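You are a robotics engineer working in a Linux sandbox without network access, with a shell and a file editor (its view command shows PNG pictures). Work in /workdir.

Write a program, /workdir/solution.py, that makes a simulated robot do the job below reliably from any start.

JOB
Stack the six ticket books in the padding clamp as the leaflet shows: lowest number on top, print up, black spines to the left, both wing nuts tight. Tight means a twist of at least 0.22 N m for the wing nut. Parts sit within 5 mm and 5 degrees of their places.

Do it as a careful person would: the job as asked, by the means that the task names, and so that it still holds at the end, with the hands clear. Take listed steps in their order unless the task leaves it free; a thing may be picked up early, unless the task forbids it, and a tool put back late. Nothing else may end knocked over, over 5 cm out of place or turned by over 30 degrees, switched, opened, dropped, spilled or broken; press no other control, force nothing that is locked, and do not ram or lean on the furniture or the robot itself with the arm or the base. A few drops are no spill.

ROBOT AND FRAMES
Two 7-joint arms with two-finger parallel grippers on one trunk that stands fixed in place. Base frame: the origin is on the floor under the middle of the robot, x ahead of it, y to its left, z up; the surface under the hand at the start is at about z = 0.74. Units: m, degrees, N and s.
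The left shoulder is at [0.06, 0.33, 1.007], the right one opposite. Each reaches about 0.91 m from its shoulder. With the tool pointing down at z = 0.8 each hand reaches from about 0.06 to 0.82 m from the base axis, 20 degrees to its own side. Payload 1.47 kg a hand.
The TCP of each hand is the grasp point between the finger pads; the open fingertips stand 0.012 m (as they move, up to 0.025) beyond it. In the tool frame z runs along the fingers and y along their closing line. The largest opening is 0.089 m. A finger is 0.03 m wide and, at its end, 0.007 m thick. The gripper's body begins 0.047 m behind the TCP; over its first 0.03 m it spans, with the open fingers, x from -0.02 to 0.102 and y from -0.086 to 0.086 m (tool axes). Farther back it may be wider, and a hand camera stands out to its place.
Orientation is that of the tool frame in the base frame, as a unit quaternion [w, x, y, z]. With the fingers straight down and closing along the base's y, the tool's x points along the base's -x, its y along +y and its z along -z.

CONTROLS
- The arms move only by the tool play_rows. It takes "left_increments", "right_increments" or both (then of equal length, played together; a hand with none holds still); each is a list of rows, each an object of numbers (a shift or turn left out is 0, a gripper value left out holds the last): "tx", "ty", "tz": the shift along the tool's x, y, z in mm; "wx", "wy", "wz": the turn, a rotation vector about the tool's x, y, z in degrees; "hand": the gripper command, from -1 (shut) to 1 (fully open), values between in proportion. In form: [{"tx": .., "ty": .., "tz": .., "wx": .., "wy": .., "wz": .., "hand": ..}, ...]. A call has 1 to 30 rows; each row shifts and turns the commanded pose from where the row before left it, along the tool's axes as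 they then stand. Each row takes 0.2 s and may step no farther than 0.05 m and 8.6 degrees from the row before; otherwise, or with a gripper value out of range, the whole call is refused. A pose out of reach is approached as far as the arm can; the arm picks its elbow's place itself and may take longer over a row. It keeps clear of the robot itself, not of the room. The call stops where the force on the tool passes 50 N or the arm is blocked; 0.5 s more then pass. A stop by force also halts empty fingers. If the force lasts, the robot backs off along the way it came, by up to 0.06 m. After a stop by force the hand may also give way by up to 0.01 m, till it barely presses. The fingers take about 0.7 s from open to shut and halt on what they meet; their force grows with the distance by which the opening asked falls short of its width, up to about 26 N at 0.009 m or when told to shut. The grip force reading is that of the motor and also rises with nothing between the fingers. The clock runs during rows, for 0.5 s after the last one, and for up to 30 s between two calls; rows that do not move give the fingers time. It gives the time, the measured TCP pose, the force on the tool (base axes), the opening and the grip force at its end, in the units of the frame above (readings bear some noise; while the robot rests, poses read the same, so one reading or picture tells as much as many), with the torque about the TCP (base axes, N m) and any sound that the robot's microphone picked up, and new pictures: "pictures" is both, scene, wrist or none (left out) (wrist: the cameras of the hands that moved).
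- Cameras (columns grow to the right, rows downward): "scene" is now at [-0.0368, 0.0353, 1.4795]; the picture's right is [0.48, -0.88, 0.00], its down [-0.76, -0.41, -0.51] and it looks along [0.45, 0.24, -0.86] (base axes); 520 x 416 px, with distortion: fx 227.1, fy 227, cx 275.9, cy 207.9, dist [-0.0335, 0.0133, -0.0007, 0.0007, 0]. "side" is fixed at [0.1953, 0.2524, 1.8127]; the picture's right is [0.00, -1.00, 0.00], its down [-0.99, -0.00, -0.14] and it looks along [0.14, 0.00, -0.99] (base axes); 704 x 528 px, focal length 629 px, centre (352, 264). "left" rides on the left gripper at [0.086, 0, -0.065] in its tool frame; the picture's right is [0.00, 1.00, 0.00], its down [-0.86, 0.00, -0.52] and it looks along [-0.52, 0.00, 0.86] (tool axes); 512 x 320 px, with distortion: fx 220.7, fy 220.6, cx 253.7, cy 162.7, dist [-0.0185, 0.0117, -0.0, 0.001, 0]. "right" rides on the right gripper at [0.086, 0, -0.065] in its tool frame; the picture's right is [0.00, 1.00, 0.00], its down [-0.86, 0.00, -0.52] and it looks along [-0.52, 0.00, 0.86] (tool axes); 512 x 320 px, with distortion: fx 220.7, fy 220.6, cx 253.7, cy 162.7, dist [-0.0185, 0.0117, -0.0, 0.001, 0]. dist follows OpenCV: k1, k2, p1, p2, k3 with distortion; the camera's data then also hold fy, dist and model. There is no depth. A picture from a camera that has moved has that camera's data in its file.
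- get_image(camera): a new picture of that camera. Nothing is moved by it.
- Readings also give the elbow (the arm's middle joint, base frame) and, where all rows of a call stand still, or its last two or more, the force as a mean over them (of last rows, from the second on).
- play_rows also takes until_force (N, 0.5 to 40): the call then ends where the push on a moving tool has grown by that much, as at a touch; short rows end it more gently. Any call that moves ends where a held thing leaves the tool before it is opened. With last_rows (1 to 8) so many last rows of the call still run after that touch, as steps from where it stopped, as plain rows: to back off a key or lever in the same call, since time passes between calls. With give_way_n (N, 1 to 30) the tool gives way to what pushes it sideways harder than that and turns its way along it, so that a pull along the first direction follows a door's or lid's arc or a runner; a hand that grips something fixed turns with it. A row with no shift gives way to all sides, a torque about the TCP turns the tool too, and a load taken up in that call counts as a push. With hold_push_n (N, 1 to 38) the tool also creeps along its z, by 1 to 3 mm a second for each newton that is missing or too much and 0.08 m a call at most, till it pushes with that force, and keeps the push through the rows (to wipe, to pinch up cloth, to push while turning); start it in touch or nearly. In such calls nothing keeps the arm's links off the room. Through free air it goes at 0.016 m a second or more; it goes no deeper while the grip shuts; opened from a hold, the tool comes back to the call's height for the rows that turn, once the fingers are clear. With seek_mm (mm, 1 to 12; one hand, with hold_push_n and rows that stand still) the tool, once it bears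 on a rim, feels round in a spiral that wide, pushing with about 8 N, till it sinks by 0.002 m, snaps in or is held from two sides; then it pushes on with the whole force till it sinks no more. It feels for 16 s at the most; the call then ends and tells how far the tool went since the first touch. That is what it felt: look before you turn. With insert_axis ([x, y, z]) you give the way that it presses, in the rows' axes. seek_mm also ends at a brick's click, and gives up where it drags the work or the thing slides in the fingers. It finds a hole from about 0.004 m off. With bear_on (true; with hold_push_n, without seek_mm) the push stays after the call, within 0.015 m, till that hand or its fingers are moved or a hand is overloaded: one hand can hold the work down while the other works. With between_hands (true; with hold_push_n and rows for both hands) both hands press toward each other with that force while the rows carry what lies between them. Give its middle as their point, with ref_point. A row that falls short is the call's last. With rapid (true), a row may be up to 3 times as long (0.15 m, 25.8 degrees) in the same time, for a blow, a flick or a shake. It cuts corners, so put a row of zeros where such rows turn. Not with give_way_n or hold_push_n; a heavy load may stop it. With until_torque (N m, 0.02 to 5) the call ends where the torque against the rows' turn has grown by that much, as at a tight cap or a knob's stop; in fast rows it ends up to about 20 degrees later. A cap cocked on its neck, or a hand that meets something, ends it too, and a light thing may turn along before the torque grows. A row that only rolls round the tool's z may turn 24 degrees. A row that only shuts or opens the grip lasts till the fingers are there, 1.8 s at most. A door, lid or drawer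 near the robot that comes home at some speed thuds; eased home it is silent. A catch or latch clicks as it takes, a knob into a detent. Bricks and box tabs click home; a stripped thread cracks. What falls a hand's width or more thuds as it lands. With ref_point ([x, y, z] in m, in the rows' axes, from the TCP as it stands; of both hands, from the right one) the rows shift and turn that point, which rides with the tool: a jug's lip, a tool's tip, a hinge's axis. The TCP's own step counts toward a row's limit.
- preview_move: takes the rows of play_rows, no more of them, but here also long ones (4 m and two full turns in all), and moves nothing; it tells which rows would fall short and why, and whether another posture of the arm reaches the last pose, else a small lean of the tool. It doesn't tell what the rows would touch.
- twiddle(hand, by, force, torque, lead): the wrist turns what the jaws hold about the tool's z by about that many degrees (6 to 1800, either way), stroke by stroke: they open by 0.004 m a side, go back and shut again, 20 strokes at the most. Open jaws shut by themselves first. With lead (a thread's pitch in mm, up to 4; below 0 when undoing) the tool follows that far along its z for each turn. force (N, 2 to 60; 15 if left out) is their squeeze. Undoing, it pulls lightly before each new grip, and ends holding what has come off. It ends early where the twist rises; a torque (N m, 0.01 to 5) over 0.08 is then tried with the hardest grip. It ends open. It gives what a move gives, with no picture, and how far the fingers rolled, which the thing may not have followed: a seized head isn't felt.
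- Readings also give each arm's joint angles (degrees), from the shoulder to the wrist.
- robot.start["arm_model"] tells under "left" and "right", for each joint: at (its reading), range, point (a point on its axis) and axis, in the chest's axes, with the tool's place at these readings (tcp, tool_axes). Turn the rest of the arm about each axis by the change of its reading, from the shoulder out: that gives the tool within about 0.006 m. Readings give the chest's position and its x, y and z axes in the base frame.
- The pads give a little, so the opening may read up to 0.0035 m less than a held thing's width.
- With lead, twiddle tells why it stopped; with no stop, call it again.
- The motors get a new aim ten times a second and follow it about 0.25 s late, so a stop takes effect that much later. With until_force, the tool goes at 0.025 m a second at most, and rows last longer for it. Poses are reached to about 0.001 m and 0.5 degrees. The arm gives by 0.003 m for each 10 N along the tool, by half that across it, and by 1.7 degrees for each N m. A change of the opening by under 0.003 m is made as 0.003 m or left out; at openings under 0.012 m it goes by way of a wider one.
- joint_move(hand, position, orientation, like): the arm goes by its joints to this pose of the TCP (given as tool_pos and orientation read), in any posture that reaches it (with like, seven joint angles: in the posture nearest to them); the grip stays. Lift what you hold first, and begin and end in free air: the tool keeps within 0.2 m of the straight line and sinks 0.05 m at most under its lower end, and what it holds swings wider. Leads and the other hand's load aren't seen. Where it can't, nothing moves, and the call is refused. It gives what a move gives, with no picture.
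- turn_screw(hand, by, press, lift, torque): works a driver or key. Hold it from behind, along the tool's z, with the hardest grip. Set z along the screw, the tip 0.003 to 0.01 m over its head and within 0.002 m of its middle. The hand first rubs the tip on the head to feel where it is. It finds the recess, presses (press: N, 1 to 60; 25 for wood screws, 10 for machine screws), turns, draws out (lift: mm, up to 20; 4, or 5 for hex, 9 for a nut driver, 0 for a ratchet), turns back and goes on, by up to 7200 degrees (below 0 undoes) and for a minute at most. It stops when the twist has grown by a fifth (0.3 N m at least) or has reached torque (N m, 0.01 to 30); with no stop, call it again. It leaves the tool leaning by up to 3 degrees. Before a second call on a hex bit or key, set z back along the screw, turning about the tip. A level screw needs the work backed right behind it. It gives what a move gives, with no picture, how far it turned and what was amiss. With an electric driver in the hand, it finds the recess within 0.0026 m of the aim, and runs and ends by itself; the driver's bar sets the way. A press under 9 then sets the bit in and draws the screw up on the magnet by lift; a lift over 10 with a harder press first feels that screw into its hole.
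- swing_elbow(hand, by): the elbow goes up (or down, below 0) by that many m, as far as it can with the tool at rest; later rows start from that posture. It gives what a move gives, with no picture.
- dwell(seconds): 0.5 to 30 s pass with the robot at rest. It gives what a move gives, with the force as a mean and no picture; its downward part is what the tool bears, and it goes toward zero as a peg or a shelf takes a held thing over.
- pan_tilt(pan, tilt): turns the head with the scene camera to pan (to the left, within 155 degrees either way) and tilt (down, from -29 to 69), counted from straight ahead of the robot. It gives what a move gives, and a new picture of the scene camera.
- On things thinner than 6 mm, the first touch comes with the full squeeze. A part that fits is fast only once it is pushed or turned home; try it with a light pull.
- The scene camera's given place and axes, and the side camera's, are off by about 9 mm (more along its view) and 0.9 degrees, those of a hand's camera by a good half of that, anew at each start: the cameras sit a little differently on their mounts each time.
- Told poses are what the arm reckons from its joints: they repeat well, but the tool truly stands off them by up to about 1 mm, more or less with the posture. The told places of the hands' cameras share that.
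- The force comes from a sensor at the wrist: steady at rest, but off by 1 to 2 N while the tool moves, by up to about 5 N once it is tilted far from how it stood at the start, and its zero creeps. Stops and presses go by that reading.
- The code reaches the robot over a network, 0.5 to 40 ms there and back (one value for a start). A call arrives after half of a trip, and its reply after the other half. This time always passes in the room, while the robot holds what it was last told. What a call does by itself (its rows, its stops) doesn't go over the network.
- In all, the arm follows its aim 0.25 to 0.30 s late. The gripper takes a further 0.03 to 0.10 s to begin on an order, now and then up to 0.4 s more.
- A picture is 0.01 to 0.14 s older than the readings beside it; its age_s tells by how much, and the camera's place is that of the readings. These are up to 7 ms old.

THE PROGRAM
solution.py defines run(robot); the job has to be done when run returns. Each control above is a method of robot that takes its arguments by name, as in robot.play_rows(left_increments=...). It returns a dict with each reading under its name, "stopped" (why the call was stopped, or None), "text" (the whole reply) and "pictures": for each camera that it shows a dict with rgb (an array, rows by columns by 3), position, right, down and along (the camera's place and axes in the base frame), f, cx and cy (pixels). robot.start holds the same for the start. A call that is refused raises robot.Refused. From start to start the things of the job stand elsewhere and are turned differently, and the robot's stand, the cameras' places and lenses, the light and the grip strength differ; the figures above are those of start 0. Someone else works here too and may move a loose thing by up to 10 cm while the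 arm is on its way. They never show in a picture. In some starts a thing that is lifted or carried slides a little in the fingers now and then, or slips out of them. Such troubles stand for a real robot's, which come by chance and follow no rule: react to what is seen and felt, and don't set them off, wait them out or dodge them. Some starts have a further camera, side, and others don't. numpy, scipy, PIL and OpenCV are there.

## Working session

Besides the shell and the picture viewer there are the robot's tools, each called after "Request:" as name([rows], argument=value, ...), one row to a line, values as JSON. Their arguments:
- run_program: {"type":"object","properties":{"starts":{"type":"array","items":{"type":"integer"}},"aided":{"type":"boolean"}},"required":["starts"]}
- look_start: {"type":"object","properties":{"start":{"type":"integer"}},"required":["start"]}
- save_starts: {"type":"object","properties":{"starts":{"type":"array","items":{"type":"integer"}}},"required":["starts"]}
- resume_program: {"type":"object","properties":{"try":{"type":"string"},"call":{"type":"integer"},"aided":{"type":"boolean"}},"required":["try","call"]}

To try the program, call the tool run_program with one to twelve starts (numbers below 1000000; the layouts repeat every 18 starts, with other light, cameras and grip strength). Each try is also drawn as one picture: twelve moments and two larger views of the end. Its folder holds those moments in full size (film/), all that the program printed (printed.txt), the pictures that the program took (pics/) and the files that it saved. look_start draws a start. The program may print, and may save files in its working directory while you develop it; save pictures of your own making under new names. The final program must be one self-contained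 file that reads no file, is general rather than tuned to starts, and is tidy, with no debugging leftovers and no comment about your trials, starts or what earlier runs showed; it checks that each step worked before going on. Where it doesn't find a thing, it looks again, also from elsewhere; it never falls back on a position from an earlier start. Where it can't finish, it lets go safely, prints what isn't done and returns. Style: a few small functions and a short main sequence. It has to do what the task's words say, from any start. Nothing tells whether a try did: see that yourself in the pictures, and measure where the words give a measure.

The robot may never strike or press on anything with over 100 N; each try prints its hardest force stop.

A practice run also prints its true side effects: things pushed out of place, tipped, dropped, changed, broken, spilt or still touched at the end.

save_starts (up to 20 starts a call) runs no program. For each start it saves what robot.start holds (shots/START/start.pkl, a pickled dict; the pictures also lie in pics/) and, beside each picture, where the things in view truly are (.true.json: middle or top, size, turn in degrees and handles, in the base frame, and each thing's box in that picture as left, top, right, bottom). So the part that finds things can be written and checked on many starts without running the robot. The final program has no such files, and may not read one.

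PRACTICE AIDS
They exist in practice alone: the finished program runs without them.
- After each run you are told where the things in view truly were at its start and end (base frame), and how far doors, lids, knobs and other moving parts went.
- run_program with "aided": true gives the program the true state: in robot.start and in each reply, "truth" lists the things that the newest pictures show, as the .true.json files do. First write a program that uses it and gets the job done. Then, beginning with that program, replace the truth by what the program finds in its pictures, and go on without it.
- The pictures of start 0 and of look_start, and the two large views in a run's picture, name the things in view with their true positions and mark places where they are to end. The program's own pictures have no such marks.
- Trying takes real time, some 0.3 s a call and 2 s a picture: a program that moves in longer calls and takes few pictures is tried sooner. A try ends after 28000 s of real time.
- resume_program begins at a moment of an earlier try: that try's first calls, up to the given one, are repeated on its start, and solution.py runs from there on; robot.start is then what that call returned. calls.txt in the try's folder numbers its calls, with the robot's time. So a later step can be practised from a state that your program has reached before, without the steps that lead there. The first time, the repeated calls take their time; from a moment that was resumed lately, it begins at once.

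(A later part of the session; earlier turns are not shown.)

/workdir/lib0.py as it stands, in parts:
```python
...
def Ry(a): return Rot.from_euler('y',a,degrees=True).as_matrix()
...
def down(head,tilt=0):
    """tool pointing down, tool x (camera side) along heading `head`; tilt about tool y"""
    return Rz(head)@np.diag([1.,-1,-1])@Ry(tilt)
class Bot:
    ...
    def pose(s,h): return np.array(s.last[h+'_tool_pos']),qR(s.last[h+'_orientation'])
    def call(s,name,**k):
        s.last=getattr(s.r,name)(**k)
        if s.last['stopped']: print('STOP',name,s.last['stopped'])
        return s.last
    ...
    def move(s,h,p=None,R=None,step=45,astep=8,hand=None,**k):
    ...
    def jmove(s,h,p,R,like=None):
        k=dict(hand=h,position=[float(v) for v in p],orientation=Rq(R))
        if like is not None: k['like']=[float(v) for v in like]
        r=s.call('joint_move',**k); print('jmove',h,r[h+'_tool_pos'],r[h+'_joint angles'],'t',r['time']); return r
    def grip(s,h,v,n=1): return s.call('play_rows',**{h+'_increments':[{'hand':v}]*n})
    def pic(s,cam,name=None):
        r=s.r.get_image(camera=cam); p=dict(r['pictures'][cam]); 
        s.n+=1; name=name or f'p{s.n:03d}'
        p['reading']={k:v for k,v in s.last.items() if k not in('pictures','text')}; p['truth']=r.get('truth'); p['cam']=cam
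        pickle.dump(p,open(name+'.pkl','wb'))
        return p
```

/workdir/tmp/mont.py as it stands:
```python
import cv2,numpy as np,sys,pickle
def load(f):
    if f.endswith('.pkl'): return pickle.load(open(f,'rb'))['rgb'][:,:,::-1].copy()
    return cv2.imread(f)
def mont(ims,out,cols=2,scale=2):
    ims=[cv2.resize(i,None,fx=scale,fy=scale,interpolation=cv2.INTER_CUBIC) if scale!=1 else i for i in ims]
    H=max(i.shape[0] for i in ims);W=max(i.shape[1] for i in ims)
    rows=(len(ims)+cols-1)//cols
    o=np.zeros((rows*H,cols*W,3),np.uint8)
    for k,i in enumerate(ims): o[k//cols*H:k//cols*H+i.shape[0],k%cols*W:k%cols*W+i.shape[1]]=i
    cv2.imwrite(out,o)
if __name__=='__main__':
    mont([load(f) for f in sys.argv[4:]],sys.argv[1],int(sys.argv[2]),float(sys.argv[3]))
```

View /workdir/tmp/a.png

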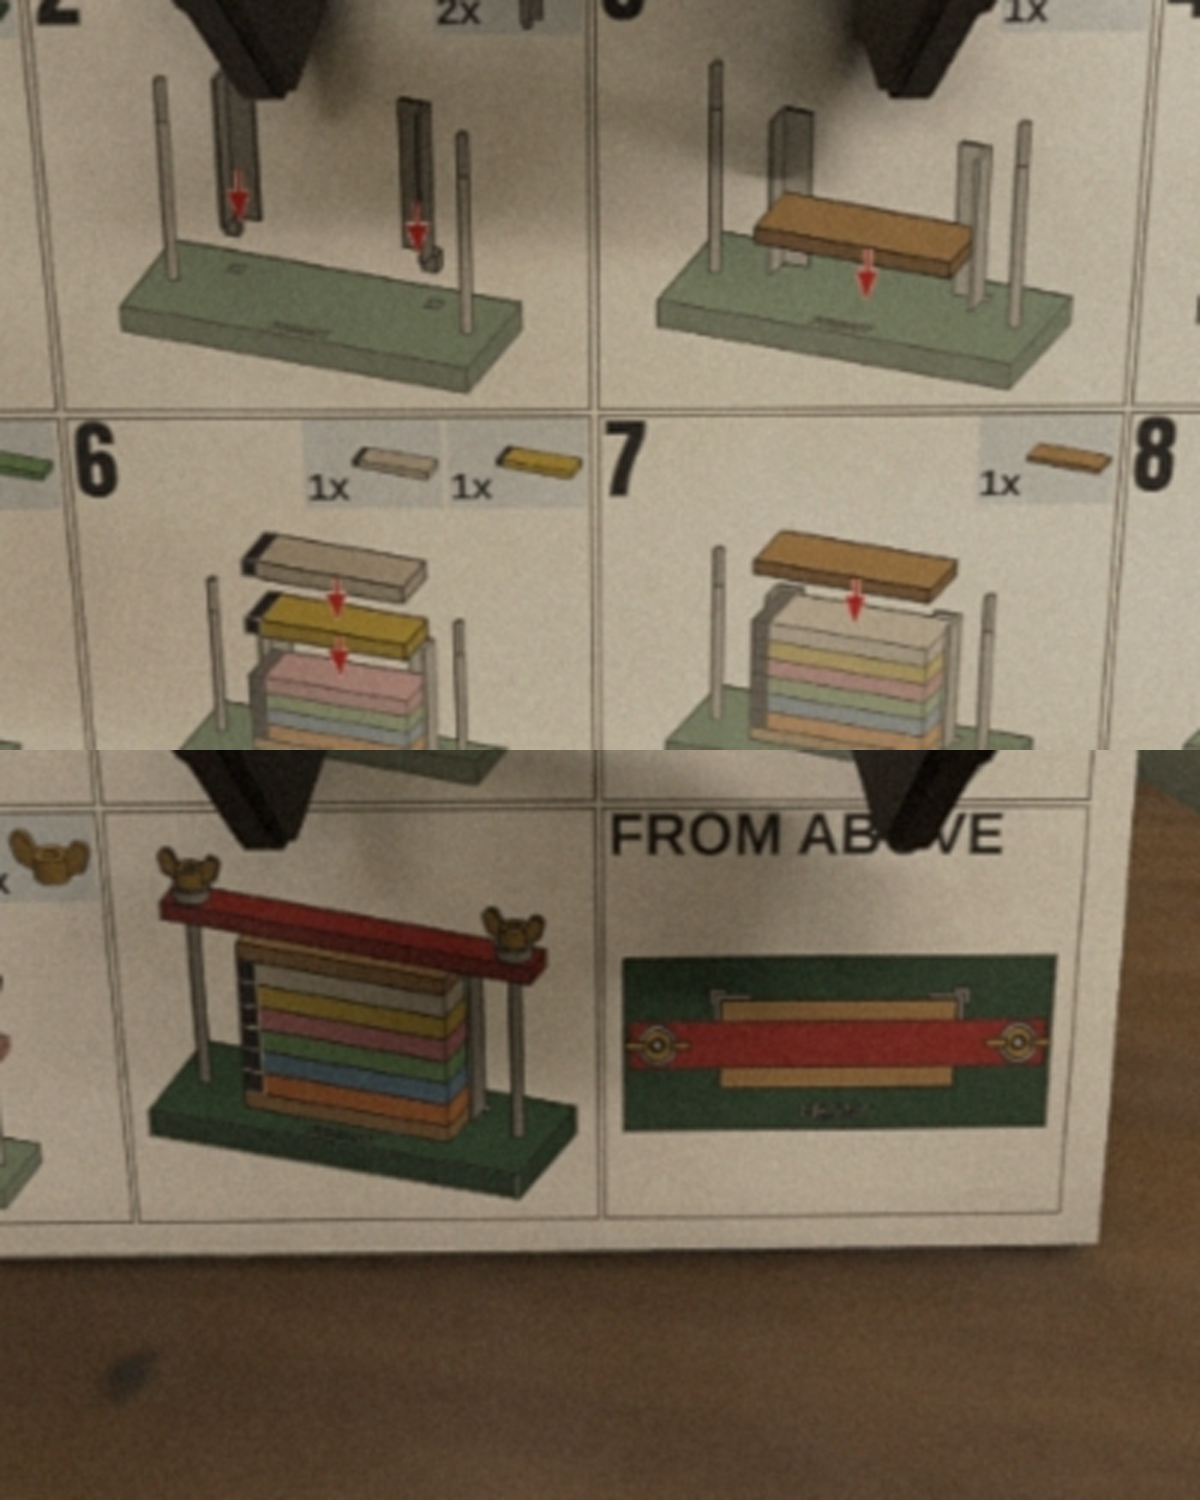

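View /workdir/tmp/b.png

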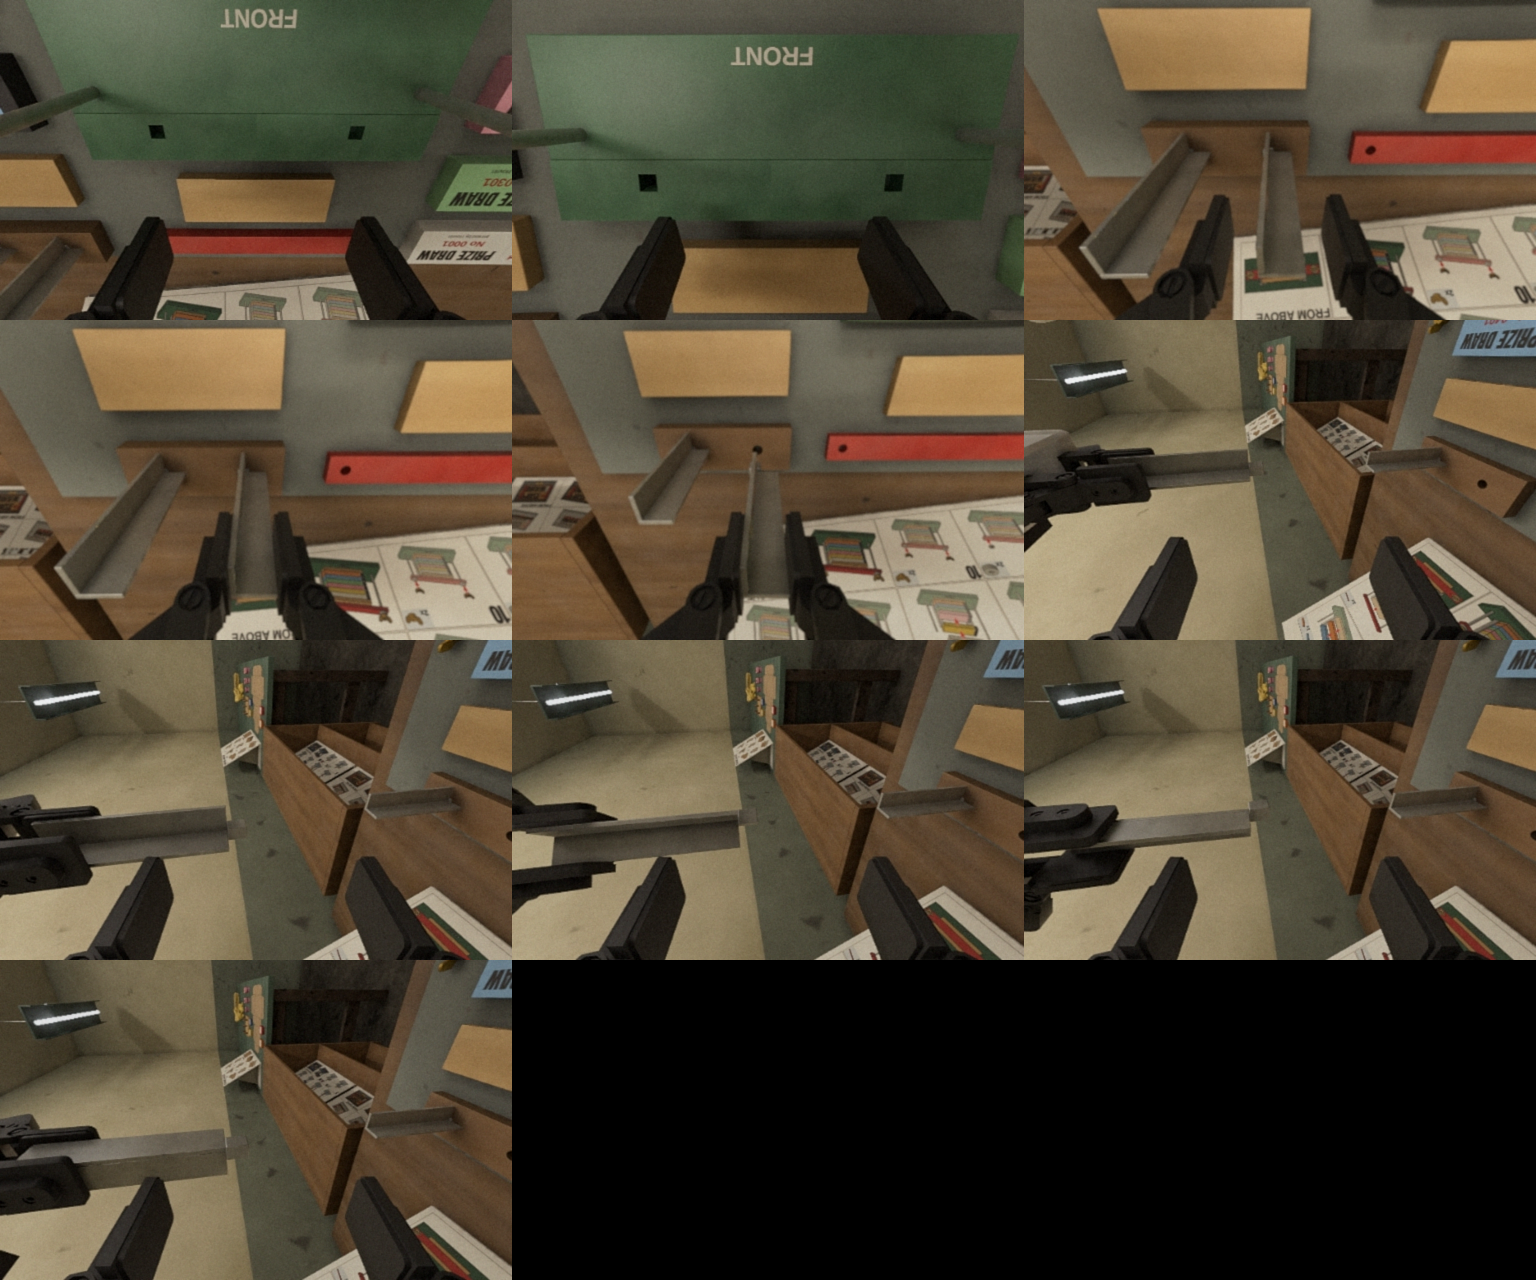

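```bash
cd /workdir; python3 - <<'E'
import sys; sys.path.insert(0,'tmp')
from mont import *
D='runs/004_start7/'
L=lambda i: load(D+f'p{i:03d}.pkl')
g=lambda im: (255*(im/255.)**0.6).astype(np.uint8)
mont([g(L(i)[150:230,190:270]) for i in (9,10,11,12)]+[g(L(7)[100:180,200:280]),g(L(4)[140:220,100:180]),g(L(4)[140:220,340:420]),g(L(8)[120:200,420:500])],'tmp/a.png',4,4)
E
```

```text
(no output)
```

View /workdir/tmp/a.png

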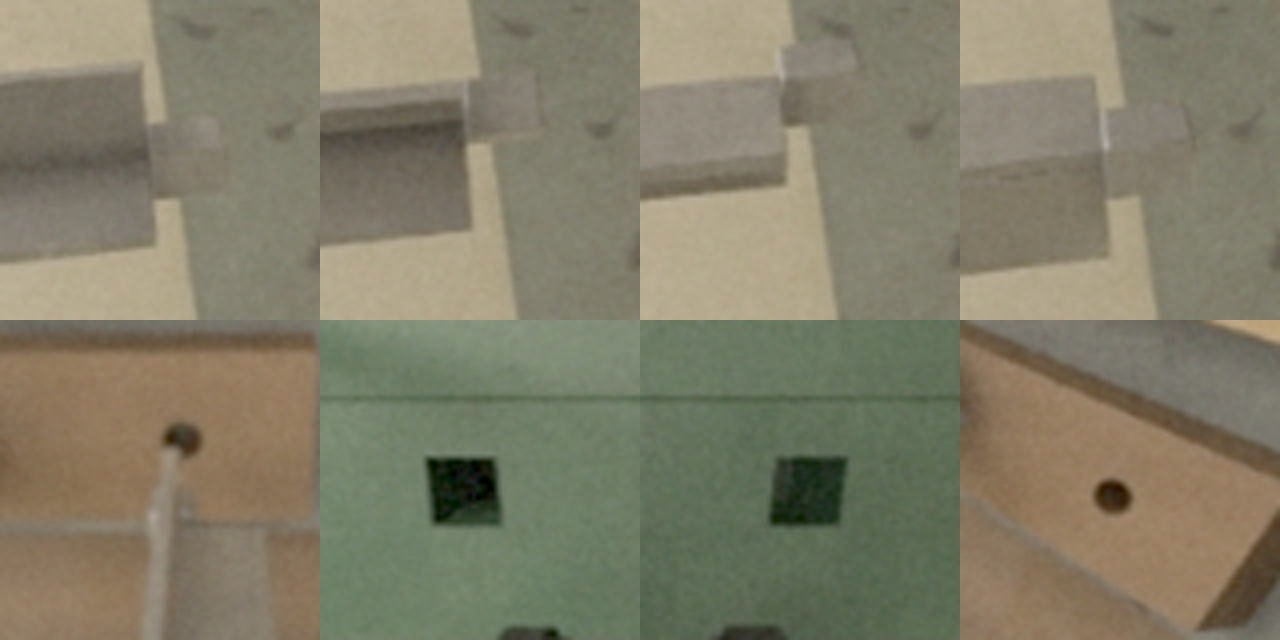

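```bash
cd /workdir; cat > body.py <<'E'
def show(b,h,tag):
    r=b.last; print(tag,r['time'],r[h+'_tool_pos'],r[h+'_orientation'],r[h+'_wrist_force'],r[h+'_width'],r[h+'_joint angles'])
def look(b,h,target,psi,tilt,dist,name):
    R=down(psi,tilt); al=R@np.array([-0.517,0,0.856]); cam=np.array(target)-al*dist
    goto(b,h,cam-R@np.array([0.086,0,-0.065]),psi,tilt)
    b.call('dwell',seconds=0.6); b.pic(h,name)
PSI={'left':-180,'right':180}
def goto(b,h,p,psi,tilt=0):
    while abs(psi-PSI[h])>100:
        PSI[h]+=np.sign(psi-PSI[h])*90; b.move(h,None,down(PSI[h],0))
    PSI[h]=psi; b.move(h,p,down(psi,tilt))
def run(robot):
    import time
    b=Bot(robot); h='left'
    t0=time.time()
    b.move('right',[0.35,-0.35,1.05])
    b.move(h,[0.42,0.24,1.0],down(-150)); PSI[h]=-150
    for i in range(4): b.call('dwell',seconds=0.5); show(b,h,'dwell')
    for i in range(3): b.call('play_rows',left_increments=[{}]); show(b,h,'zero')
    for i in range(4): b.call('play_rows',left_increments=[{'tx':0.3}]); show(b,h,'tx.3')
    for i in range(4): b.call('play_rows',left_increments=[{'tx':-0.3}]); show(b,h,'tx-.3')
    for i in range(4): b.move(h,[0.42,0.24,1.0],down(-150)); show(b,h,'corr')
    print('wall',time.time()-t0)
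    c=[0.417,0.24,0.772]
    k=0
    for psi,tilt,dist in [(-160,31,0.30),(-160,0,0.33),(-90,0,0.33),(-90,31,0.3),(-20,31,0.3),(-20,0,0.33),(50,0,0.33),(50,31,0.3),(120,31,0.3),(120,0,0.33),(0,45,0.33),(0,15,0.27),(0,15,0.4)]:
        look(b,h,c,psi,tilt,dist,f'cal{k:02d}'); k+=1
    print('wall',time.time()-t0)
    goto(b,h,[0.40,0.59,1.0],0)
    k=0
    for psi,tilt,dist in [(0,31,0.125),(0,0,0.13),(0,-25,0.16),(-90,-25,0.16),(-90,0,0.13),(-45,0,0.13),(45,0,0.13),(90,0,0.13),(90,-25,0.16)]:
        look(b,h,[0.402,0.598,0.763],psi,tilt,dist,f'nut{k:02d}'); k+=1
    goto(b,h,[0.33,0.61,0.83],0)
    for hand in (1,0.5,0,-0.5,-1):
        b.move(h,[0.33,0.61,0.79],down(0),hand=hand); b.grip(h,hand,4); b.pic(h,f'fing{hand}')
        b.move(h,[0.33,0.61,0.755],down(0),step=2,until_force=3); show(b,h,'touch'); print(b.last['text'][:200] if hand==1 else '')
        b.call('dwell',seconds=0.6); show(b,h,'after')
    b.move(h,[0.33,0.61,1.0],down(0),hand=1)
    goto(b,h,[0.45,0.40,1.05],-90)
    b.move('right',[0.45,0.05,1.05],down(180))
    k=0
    for psi in (180,90,0):
      b.move('right',[0.45,0.05,1.05],down(psi))
      for hand in (1,-1):
        b.grip('right',hand,4)
        R=down(90)@Ry(-59); cam=np.array([0.45,0.30,1.12])
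        if k==0: goto(b,h,[0.45,0.40,1.05],90)
        b.move(h,cam-R@np.array([0.086,0,-0.065]),R); b.call('dwell',seconds=0.6); b.pic(h,f'grip{k}'); k+=1
    print('wall',time.time()-t0)
E
cat lib0.py body.py > solution.py
```

```text
(no output)
```

Request:
run_program(starts=[5])

```text
start 5: the program ran to its end; ended at 171 s after 147 calls; force stops 0; side effects: none; picture: runs/005_start5/film.png
truly, at the start (base frame, m): corner guide middle [0.573, 0.047, 0.819], turned -90.0 degrees; corner guide middle [0.573, -0.023, 0.819], turned -90.0 degrees; orange ticket book middle [0.344, 0.48, 0.76], turned -90.0 degrees; blue ticket book middle [0.422, 0.0, 0.76], turned -90.0 degrees; green ticket book middle [0.501, 0.48, 0.76], turned -90.0 degrees; pink ticket book middle [0.422, 0.48, 0.76], turned -90.0 degrees; yellow ticket book middle [0.344, 0.0, 0.76], turned -90.0 degrees; white ticket book middle [0.58, 0.48, 0.76], turned -90.0 degrees; pressing board middle [0.501, 0.0, 0.758], turned -90.0 degrees; pressing board middle [0.52, 0.24, 0.758], turned -90.0 degrees; top bar middle [0.581, 0.24, 0.758], turned -90.0 degrees; steel collar middle [0.457, 0.586, 0.756], turned -25.0 degrees; steel collar middle [0.562, -0.145, 0.756], turned 159.0 degrees; wing nut middle [0.402, 0.598, 0.763], turned 0.0 degrees; wing nut middle [0.419, -0.093, 0.763], turned -178.0 degrees; padding clamp base middle [0.417, 0.24, 0.839], turned -90.0 degrees
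truly, at the end (base frame, m): corner guide middle [0.573, 0.047, 0.819], turned -90.0 degrees; corner guide middle [0.573, -0.023, 0.819], turned -90.0 degrees; orange ticket book middle [0.344, 0.48, 0.76], turned -90.0 degrees; blue ticket book middle [0.422, 0.0, 0.76], turned -90.0 degrees; green ticket book middle [0.501, 0.48, 0.76], turned -90.0 degrees; pink ticket book middle [0.422, 0.48, 0.76], turned -90.0 degrees; yellow ticket book middle [0.344, 0.0, 0.76], turned -90.0 degrees; white ticket book middle [0.58, 0.48, 0.76], turned -90.0 degrees; pressing board middle [0.501, 0.0, 0.758], turned -90.0 degrees; pressing board middle [0.52, 0.24, 0.758], turned -90.0 degrees; top bar middle [0.581, 0.24, 0.758], turned -90.0 degrees; steel collar middle [0.457, 0.586, 0.756], turned -25.0 degrees; steel collar middle [0.562, -0.145, 0.756], turned 159.0 degrees; wing nut middle [0.402, 0.598, 0.763], turned 0.0 degrees; wing nut middle [0.419, -0.093, 0.763], turned -178.0 degrees; padding clamp base middle [0.417, 0.24, 0.839], turned -90.0 degrees
 left ->[0.3298 0.6094 0.7894] err 0.9mm 0.6deg q [54.2, -23.6, -103.2, 143.5, -40.2, 37.7, -16.6] F [-0.1, 0.0, 0.4] w 0.0
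STOP play_rows stopped in row 10 (left hand): the force on the tool changed by as much as was asked; the commanded pose now lies on the row's line, as far along as the tool got
move left ->[0.3292 0.6096 0.7752] err 20.2mm 0.3deg q [58.7, -25.3, -108.8, 143.2, -43.0, 36.3, -15.1] F [0.1, -0.1, 0.5] w 0.0
touch 126.4 [0.3292, 0.6096, 0.7752] [0.001, 1.0, -0.002, 0.0] [0.1, -0.1, 0.5] 0.0 [58.7, -25.3, -108.8, 143.2, -43.0, 36.3, -15.1]

after 127.5 [0.3292, 0.6095, 0.7752] [0.001, 1.0, -0.002, 0.0] [0.3, 0.0, 0.4] 0.0 [58.7, -25.3, -108.7, 143.2, -43.0, 36.3, -15.1]
move left ->[0.3306 0.6094 0.9995] err 1.0mm 0.3deg q [22.6, -34.8, -56.1, 127.3, -29.4, 75.5, -20.4] F [0.2, 0.2, 0.0] w 0.0887
move left ->[0.4508 0.4009 1.0507] err 1.4mm 0.5deg q [59.5, -32.3, -54.5, 118.1, -26.0, 83.1, -76.4] F [0.4, 0.2, 0.4] w 0.0887
move right ->[0.4501 0.0508 1.0498] err 0.8mm 0.2deg q [45.4, 13.4, -1.3, 86.6, 0.3, 80.2, -136.0] F [-0.1, -0.3, -0.2] w 0.0887
move right ->[0.4499 0.0503 1.05  ] err 0.3mm 0.0deg q [45.3, 13.2, -1.3, 86.9, 0.3, 80.0, -136.0] F [0.2, 0.0, 0.2] w 0.0887
move left ->[0.4511 0.4013 1.0506] err 0.8mm 0.4deg q [40.4, -22.5, -42.4, 118.9, -15.1, 78.7, 3.5] F [0.1, 0.0, 0.4] w 0.0887
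move left ->[0.4505 0.4    1.0495] err 0.7mm 0.1deg q [24.1, -18.8, -29.3, 119.9, -9.3, 76.8, 88.1] F [0.2, -0.1, 0.1] w 0.0887
move left ->[0.4486 0.1994 1.1604] err 1.5mm 0.4deg q [35.4, -21.2, -38.5, 119.0, 46.1, 82.8, 80.4] F [0.6, -0.6, 0.6] w 0.0887
move left ->[0.4503 0.1994 1.1599] err 0.7mm 0.2deg q [35.4, -21.0, -38.7, 118.9, 46.4, 82.8, 80.3] F [0.4, -0.5, 0.4] w 0.0887
move right ->[0.45   0.0497 1.0505] err 0.6mm 0.1deg q [49.9, 13.2, -6.7, 86.9, 1.6, 80.1, -46.8] F [0.1, -0.1, 0.1] w 0.0
move left ->[0.4496 0.2    1.1599] err 0.5mm 0.3deg q [35.1, -21.5, -38.4, 119.4, 46.3, 82.3, 80.6] F [0.5, -0.7, 0.2] w 0.0887
move left ->[0.4501 0.1995 1.1608] err 0.8mm 0.2deg q [35.4, -21.0, -38.6, 118.8, 46.4, 82.9, 80.4] F [0.3, -0.6, 0.2] w 0.0887
move right ->[0.4498 0.0493 1.0495] err 0.9mm 0.2deg q [58.7, 13.4, -16.8, 87.4, 4.0, 79.7, 41.4] F [0.2, 0.0, 0.0] w 0.0
move left ->[0.4498 0.2003 1.1596] err 0.7mm 0.3deg q [35.2, -21.1, -38.6, 119.1, 46.5, 82.7, 80.5] F [0.6, -0.6, 0.4] w 0.0887
move left ->[0.45   0.2003 1.1608] err 0.6mm 0.3deg q [35.2, -21.1, -38.6, 119.0, 46.5, 82.9, 80.6] F [0.4, -0.4, 0.2] w 0.0887
wall 141.9375810623169
```

```bash
cd /workdir; grep -v '^move' runs/005_start5/printed.txt | cut -c1-190
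```

```text
dwell 4.3 [0.4203, 0.2406, 1.0001] [0.003, -0.26, 0.966, 0.001] [-0.1, -0.1, 0.0] 0.0887 [74.4, -34.1, -49.5, 130.5, -26.4, 74.8, -112.3]
dwell 5.3 [0.4203, 0.2406, 1.0001] [0.003, -0.26, 0.966, 0.001] [0.0, -0.2, 0.1] 0.0887 [74.4, -34.1, -49.5, 130.5, -26.4, 74.8, -112.3]
dwell 6.3 [0.4203, 0.2406, 1.0] [0.003, -0.26, 0.966, 0.001] [0.0, -0.1, 0.1] 0.0887 [74.4, -34.1, -49.5, 130.5, -26.4, 74.8, -112.3]
dwell 7.3 [0.4203, 0.2406, 1.0001] [0.003, -0.26, 0.966, 0.001] [-0.1, -0.1, 0.2] 0.0887 [74.4, -34.1, -49.5, 130.5, -26.4, 74.8, -112.3]
zero 8.0 [0.4203, 0.2406, 1.0] [0.003, -0.26, 0.966, 0.001] [-0.1, 0.1, 0.2] 0.0887 [74.4, -34.1, -49.5, 130.5, -26.4, 74.8, -112.3]
zero 8.8 [0.4203, 0.2406, 1.0] [0.003, -0.26, 0.966, 0.001] [-0.1, 0.0, 0.1] 0.0887 [74.4, -34.1, -49.5, 130.5, -26.4, 74.8, -112.3]
zero 9.5 [0.4203, 0.2406, 1.0] [0.003, -0.26, 0.966, 0.001] [0.0, -0.1, 0.0] 0.0887 [74.4, -34.1, -49.5, 130.5, -26.4, 74.8, -112.3]
tx.3 10.2 [0.4203, 0.2406, 1.0001] [0.003, -0.26, 0.966, 0.001] [0.0, -0.1, 0.0] 0.0887 [74.4, -34.1, -49.5, 130.5, -26.4, 74.8, -112.3]
tx.3 11.0 [0.4195, 0.2391, 1.0001] [0.003, -0.26, 0.966, 0.001] [-0.1, -0.1, 0.0] 0.0887 [74.4, -34.0, -49.4, 130.5, -26.4, 74.8, -112.2]
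tx.3 11.7 [0.4196, 0.2392, 1.0001] [0.003, -0.26, 0.966, 0.001] [-0.2, -0.2, 0.0] 0.0887 [74.4, -34.0, -49.4, 130.5, -26.4, 74.8, -112.2]
tx.3 12.4 [0.4196, 0.2392, 1.0001] [0.003, -0.26, 0.966, 0.001] [-0.1, 0.0, 0.0] 0.0887 [74.4, -34.0, -49.4, 130.5, -26.4, 74.8, -112.2]
tx-.3 13.2 [0.4196, 0.2392, 1.0001] [0.003, -0.26, 0.966, 0.001] [-0.2, -0.1, -0.1] 0.0887 [74.4, -34.0, -49.4, 130.5, -26.4, 74.8, -112.2]
tx-.3 13.9 [0.4196, 0.2392, 1.0001] [0.003, -0.26, 0.966, 0.001] [-0.2, -0.1, -0.1] 0.0887 [74.4, -34.0, -49.4, 130.5, -26.4, 74.8, -112.2]
tx-.3 14.6 [0.4196, 0.2392, 1.0001] [0.003, -0.26, 0.966, 0.001] [-0.2, 0.0, 0.0] 0.0887 [74.4, -34.0, -49.4, 130.5, -26.4, 74.8, -112.2]
tx-.3 15.4 [0.4209, 0.2397, 1.0002] [0.002, -0.26, 0.966, 0.0] [0.0, -0.1, -0.1] 0.0887 [74.5, -33.9, -49.6, 130.4, -26.3, 74.7, -112.3]
corr 16.1 [0.4195, 0.2401, 0.9999] [-0.003, -0.26, 0.966, -0.001] [0.1, 0.0, -0.2] 0.0887 [74.5, -34.0, -49.7, 130.3, -26.0, 75.1, -112.5]
corr 16.8 [0.4194, 0.2401, 0.9998] [0.003, -0.259, 0.966, 0.001] [0.1, 0.0, 0.1] 0.0887 [74.2, -34.1, -49.3, 130.6, -26.4, 74.8, -112.2]
corr 17.6 [0.42, 0.2405, 1.0002] [-0.002, -0.255, 0.967, -0.001] [0.0, -0.1, 0.0] 0.0887 [74.6, -33.9, -49.9, 130.1, -26.0, 75.1, -113.1]
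corr 18.3 [0.4206, 0.2393, 0.9999] [0.001, -0.262, 0.965, 0.0] [-0.1, -0.1, -0.1] 0.0887 [74.3, -33.8, -49.5, 130.4, -26.1, 74.7, -112.2]
wall 11.381335496902466
wall 45.0163357257843
STOP play_rows stopped in row 16 (left hand): the force on the tool changed by as much as was asked; the commanded pose now lies on the row's line, as far along as the tool got
touch 102.2 [0.3295, 0.6099, 0.7631] [0.0, 1.0, -0.002, 0.0] [0.1, -0.2, 0.9] 0.0887 [62.2, -26.8, -113.0, 142.9, -46.2, 35.1, -12.8]
time: 102.2
left_tool_pos: [0.3295, 0.6099, 0.7631]
left_orientation: [0.0, 1.0, -0.002, 0.0]
left_wrist_force: [0.1, -0.2, 0.9]
left_torque: [-0.04, 0.02, -0.01]
left_width: 0.0887
left_finger_force:
after 103.3 [0.3295, 0.6099, 0.7631] [0.0, 1.0, -0.002, 0.0] [0.4, -0.1, 0.7] 0.0887 [62.2, -26.8, -113.0, 142.9, -46.2, 35.1, -12.8]
STOP play_rows stopped in row 12 (left hand): the force on the tool changed by as much as was asked; the commanded pose now lies on the row's line, as far along as the tool got
touch 108.8 [0.33, 0.6103, 0.7703] [0.0, 1.0, 0.003, 0.0] [0.3, -0.1, 0.4] 0.0668 [60.4, -25.9, -110.7, 143.0, -44.3, 35.8, -13.7]

after 110.0 [0.3299, 0.6103, 0.7703] [0.0, 1.0, 0.003, 0.0] [0.2, -0.1, 0.5] 0.0668 [60.4, -25.9, -110.6, 143.0, -44.3, 35.8, -13.7]
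STOP play_rows stopped in row 10 (left hand): the force on the tool changed by as much as was asked; the commanded pose now lies on the row's line, as far along as the tool got
touch 114.6 [0.3304, 0.6101, 0.7746] [0.001, 1.0, -0.002, 0.0] [0.3, -0.3, 0.9] 0.044 [59.1, -25.5, -109.2, 143.0, -43.3, 36.3, -14.9]

after 115.7 [0.3304, 0.6101, 0.7747] [0.001, 1.0, -0.002, 0.0] [0.5, -0.1, 0.6] 0.044 [59.1, -25.5, -109.1, 143.0, -43.3, 36.3, -14.9]
STOP play_rows stopped in row 9 (left hand): the force on the tool changed by as much as was asked; the commanded pose now lies on the row's line, as far along as the tool got
touch 120.7 [0.3301, 0.6103, 0.7761] [0.001, 1.0, 0.003, 0.0] [0.2, 0.0, 0.3] 0.0219 [58.8, -25.3, -108.7, 143.0, -42.8, 36.4, -14.8]

after 121.8 [0.3301, 0.6102, 0.7761] [0.001, 1.0, 0.003, 0.0] [0.3, 0.1, 0.1] 0.0219 [58.7, -25.2, -108.7, 143.0, -42.8, 36.4, -14.7]
STOP play_rows stopped in row 10 (left hand): the force on the tool changed by as much as was asked; the commanded pose now lies on the row's line, as far along as the tool got
touch 126.4 [0.3292, 0.6096, 0.7752] [0.001, 1.0, -0.002, 0.0] [0.1, -0.1, 0.5] 0.0 [58.7, -25.3, -108.8, 143.2, -43.0, 36.3, -15.1]

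after 127.5 [0.3292, 0.6095, 0.7752] [0.001, 1.0, -0.002, 0.0] [0.3, 0.0, 0.4] 0.0 [58.7, -25.3, -108.7, 143.2, -43.0, 36.3, -15.1]
wall 141.9375810623169
```

```bash
cd /workdir; ls; ls runs/005_start5 | tr '\n' ' '; python3 - <<'E'
import sys; sys.path.insert(0,'tmp')
from mont import *
D='runs/005_start5/'
mont([load(D+f'grip{i}.pkl') for i in range(6)],'tmp/a.png',3,1)
mont([load(D+f'nut{i:02d}.pkl')[112:212,204:304] for i in range(9)],'tmp/b.png',5,3)
E
```

```text
body.py
lib0.py
pics
runs
shots
solution.py
start0
tmp
cal00.pkl cal01.pkl cal02.pkl cal03.pkl cal04.pkl cal05.pkl cal06.pkl cal07.pkl cal08.pkl cal09.pkl cal10.pkl cal11.pkl cal12.pkl calls.txt film film.png fing-0.5.pkl fing-1.pkl fing0.5.pkl fing0.pkl fing1.pkl grip0.pkl grip1.pkl grip2.pkl grip3.pkl grip4.pkl grip5.pkl nut00.pkl nut01.pkl nut02.pkl nut03.pkl nut04.pkl nut05.pkl nut06.pkl nut07.pkl nut08.pkl pics printed.txt solution.py 
```

View /workdir/tmp/a.png

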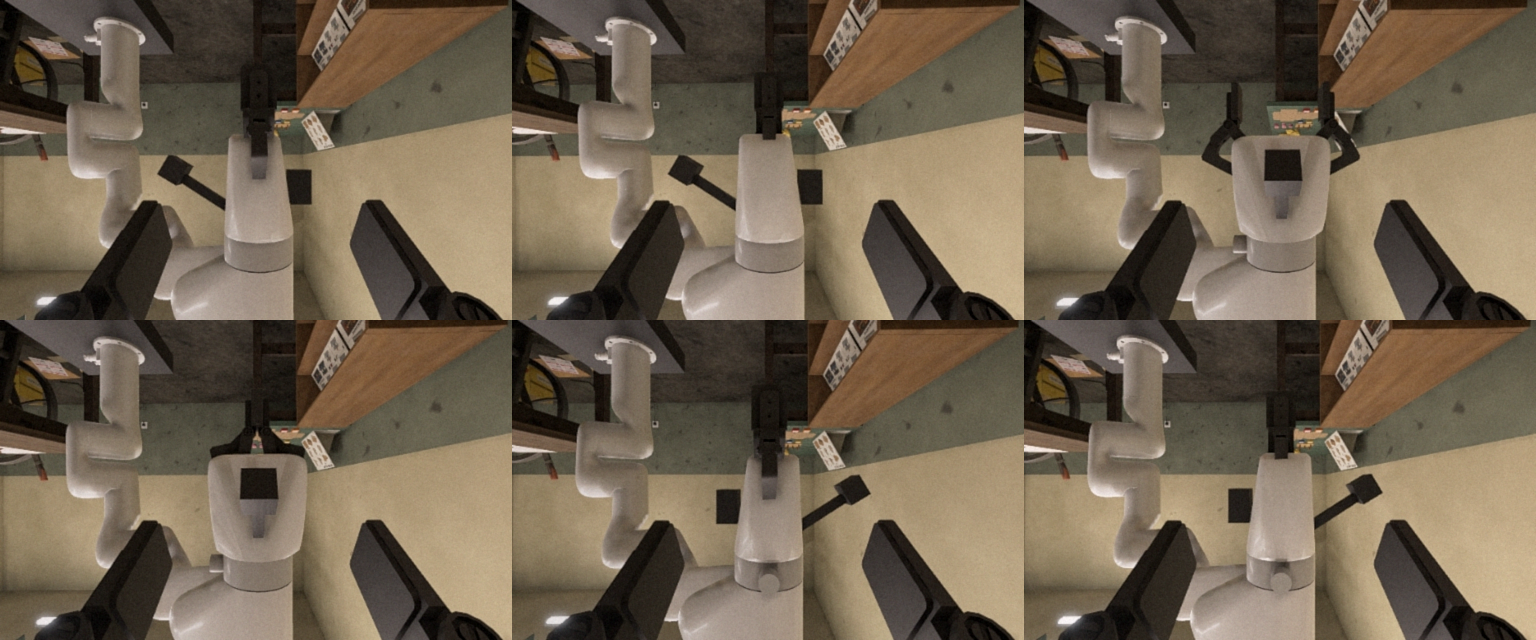

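View /workdir/tmp/b.png

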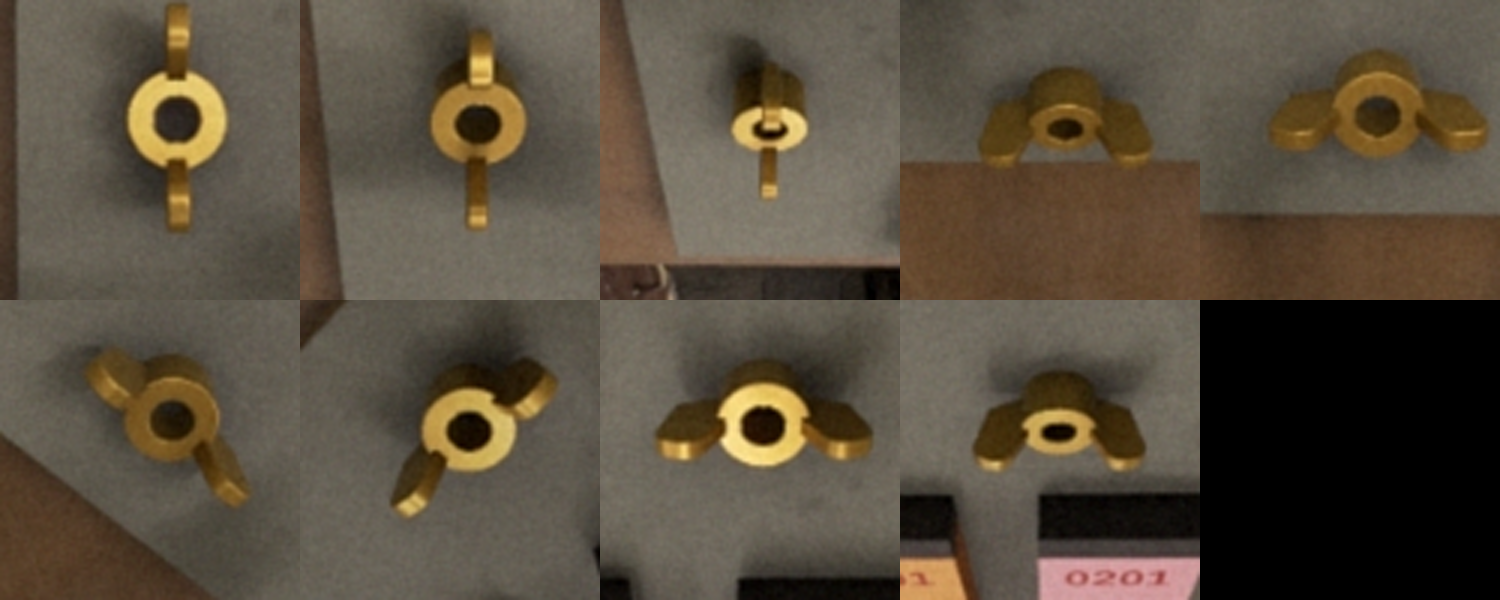

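```bash
cd /workdir; cat > body.py <<'E'
def run(robot):
    b=Bot(robot); h='left'
    b.move('right',[0.35,-0.35,1.05])
    P=np.array([0.42,0.40,0.98]); R=down(-90)
    r=b.jmove(h,P,R)
    print(robot.preview_move(left_increments=[{'tx':5}])['text'])
    def res(tag):
        p,Q=b.pose(h); print(tag,np.round((p-P)*1000,1),np.round(Rot.from_matrix(Q@R.T).as_rotvec(degrees=True),2),b.last[h+'_joint angles'],b.last['time'])
    def go(d,n=1,still=0,**k):
        nonlocal P
        t=R.T@np.array(d,float)/n; P=P+np.array(d)/1000
        b.call('play_rows',left_increments=[dict(tx=t[0],ty=t[1],tz=t[2])]*n+[{}]*still,**k)
    res('jm')
    for i in range(12): go([0.25,0,0]); res('x+.25')
    for i in range(8): go([0,0.25,0]); res('y+.25')
    for i in range(6): go([0,0,-0.25]); res('z-.25')
    for i in range(4):
        go([0,0,20],1); res('up fast'); go([0,0,-20],1); res('dn fast')
    for i in range(4):
        go([0,0,20],1); go([0,0,-20],10,2); res('dn slow')
    for i in range(4):
        go([0,0,20],1); go([0,0,-20],10,0,until_force=5); res('dn until')
    for i in range(6):
        go([0,0,3],1); go([0,0,-3],1); res('dither')
    for i in range(3):
        go([0,0,20],1); go([0,0,-20],10,0,give_way_n=5); res('dn give')
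E
cat lib0.py body.py > solution.py
```

```text
(no output)
```

Request:
run_program(starts=[5])

```text
start 5: the program ran to its end; ended at 75 s after 71 calls; force stops 0; side effects: none; picture: runs/006_start5/film.png
truly, at the start (base frame, m): corner guide middle [0.573, 0.047, 0.819], turned -90.0 degrees; corner guide middle [0.573, -0.023, 0.819], turned -90.0 degrees; orange ticket book middle [0.344, 0.48, 0.76], turned -90.0 degrees; blue ticket book middle [0.422, 0.0, 0.76], turned -90.0 degrees; green ticket book middle [0.501, 0.48, 0.76], turned -90.0 degrees; pink ticket book middle [0.422, 0.48, 0.76], turned -90.0 degrees; yellow ticket book middle [0.344, 0.0, 0.76], turned -90.0 degrees; white ticket book middle [0.58, 0.48, 0.76], turned -90.0 degrees; pressing board middle [0.501, 0.0, 0.758], turned -90.0 degrees; pressing board middle [0.52, 0.24, 0.758], turned -90.0 degrees; top bar middle [0.581, 0.24, 0.758], turned -90.0 degrees; steel collar middle [0.457, 0.586, 0.756], turned -25.0 degrees; steel collar middle [0.562, -0.145, 0.756], turned 159.0 degrees; wing nut middle [0.402, 0.598, 0.763], turned 0.0 degrees; wing nut middle [0.419, -0.093, 0.763], turned -178.0 degrees; padding clamp base middle [0.417, 0.24, 0.839], turned -90.0 degrees
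truly, at the end (base frame, m): corner guide middle [0.573, 0.047, 0.819], turned -90.0 degrees; corner guide middle [0.573, -0.023, 0.819], turned -90.0 degrees; orange ticket book middle [0.344, 0.48, 0.76], turned -90.0 degrees; blue ticket book middle [0.422, 0.0, 0.76], turned -90.0 degrees; green ticket book middle [0.501, 0.48, 0.76], turned -90.0 degrees; pink ticket book middle [0.422, 0.48, 0.76], turned -90.0 degrees; yellow ticket book middle [0.344, 0.0, 0.76], turned -90.0 degrees; white ticket book middle [0.58, 0.48, 0.76], turned -90.0 degrees; pressing board middle [0.501, 0.0, 0.758], turned -90.0 degrees; pressing board middle [0.52, 0.24, 0.758], turned -90.0 degrees; top bar middle [0.581, 0.24, 0.758], turned -90.0 degrees; steel collar middle [0.457, 0.586, 0.756], turned -25.0 degrees; steel collar middle [0.562, -0.145, 0.756], turned 159.0 degrees; wing nut middle [0.402, 0.598, 0.763], turned 0.0 degrees; wing nut middle [0.419, -0.093, 0.763], turned -178.0 degrees; padding clamp base middle [0.417, 0.24, 0.839], turned -90.0 degrees
29.3, -24.9, -35.7, 134.4, -15.4, 66.9, -87.7] 22.8
up fast [-0.5 -0.5  0.4] [-0.08 -0.08 -0.16] [29.2, -25.7, -34.7, 131.8, -15.1, 70.3, -87.7] 23.5
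dn fast [-0.5  0.  -0.1] [-0.16 -0.   -0.  ] [29.0, -24.8, -35.6, 134.4, -15.3, 66.9, -87.9] 24.2
up fast [-0.4 -0.7  0.3] [ 0.   -0.16 -0.16] [29.0, -25.6, -34.5, 131.8, -15.0, 70.2, -87.8] 25.0
dn fast [-1.1  0.   0.1] [-0.16 -0.   -0.  ] [28.8, -24.8, -35.4, 134.5, -15.2, 66.9, -87.9] 25.7
up fast [-0.8 -0.4  0.5] [ 0.   -0.16 -0.16] [28.8, -25.6, -34.3, 131.8, -15.0, 70.3, -87.9] 26.4
dn fast [-0.6 -0.6 -0.2] [-0.16 -0.   -0.  ] [28.6, -24.6, -35.2, 134.4, -15.1, 66.8, -88.0] 27.2
up fast [-1.1 -0.5  0.7] [-0.08 -0.24 -0.  ] [28.5, -25.6, -34.1, 131.9, -14.9, 70.3, -87.9] 27.9
dn fast [-1.1 -0.6  0.2] [-0.16 -0.   -0.  ] [28.4, -24.7, -35.0, 134.5, -15.0, 66.8, -88.1] 28.6
dn slow [-0.4 -0.5 -0.1] [-0.08 -0.08 -0.08] [28.2, -24.5, -34.8, 134.5, -14.9, 66.7, -88.2] 32.3
dn slow [-0.7 -0.6  0.6] [-0.08 -0.08 -0.08] [27.9, -24.5, -34.6, 134.5, -14.8, 66.8, -88.3] 36.0
dn slow [ 0.  -0.8 -0. ] [-0.08 -0.08 -0.08] [27.8, -24.4, -34.4, 134.5, -14.7, 66.6, -88.4] 39.6
dn slow [-0.8 -0.3  0.5] [-0.08 -0.08 -0.08] [29.2, -24.9, -35.7, 134.4, -15.4, 67.0, -87.8] 43.3
dn until [-0.8 -0.4 -0. ] [-0.16 -0.   -0.  ] [29.0, -24.8, -35.5, 134.5, -15.3, 66.8, -87.9] 46.6
dn until [-0.8 -0.6  0.2] [-0.08 -0.08 -0.  ] [28.8, -24.7, -35.3, 134.4, -15.2, 66.8, -88.0] 49.8
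dn until [-0.3 -0.3  0.2] [-0.16 -0.   -0.  ] [28.6, -24.5, -35.2, 134.4, -15.0, 66.8, -88.1] 53.1
dn until [-0.7 -0.1  0.4] [-0.16 -0.   -0.  ] [28.3, -24.6, -35.0, 134.5, -15.0, 66.8, -88.2] 56.4
dither [-0.6 -0.2 -0.1] [-0.08 -0.08 -0.16] [28.3, -24.6, -34.9, 134.5, -14.9, 66.7, -88.2] 57.8
dither [-0.3 -0.3 -0.2] [-0.08 -0.08 -0.16] [28.3, -24.5, -34.9, 134.5, -14.9, 66.7, -88.2] 59.3
dither [-0.3 -0.3  0.3] [-0.08 -0.08 -0.16] [28.2, -24.6, -34.9, 134.4, -14.9, 66.8, -88.2] 60.8
dither [-0.7 -0.3 -0. ] [-0.08 -0.08 -0.16] [28.2, -24.6, -34.9, 134.5, -14.9, 66.7, -88.3] 62.2
dither [-0.9  0.1  0.2] [-0.16 -0.   -0.16] [28.1, -24.6, -34.8, 134.5, -14.9, 66.8, -88.3] 63.7
dither [-0.5 -0.7  0.2] [-0.08 -0.08 -0.16] [28.1, -24.5, -34.7, 134.5, -14.9, 66.8, -88.2] 65.2
dn give [-0.8 -0.2  0.3] [-0.16 -0.   -0.16] [27.9, -24.5, -34.6, 134.5, -14.8, 66.8, -88.3] 68.4
dn give [-0.7 -0.6  0.2] [-0.16 -0.   -0.16] [27.7, -24.4, -34.4, 134.5, -14.7, 66.7, -88.4] 71.7
dn give [-0.9 -0.9  0.6] [-0.08 -0.08 -0.  ] [27.5, -24.5, -34.1, 134.5, -14.6, 66.8, -88.4] 75.0
```

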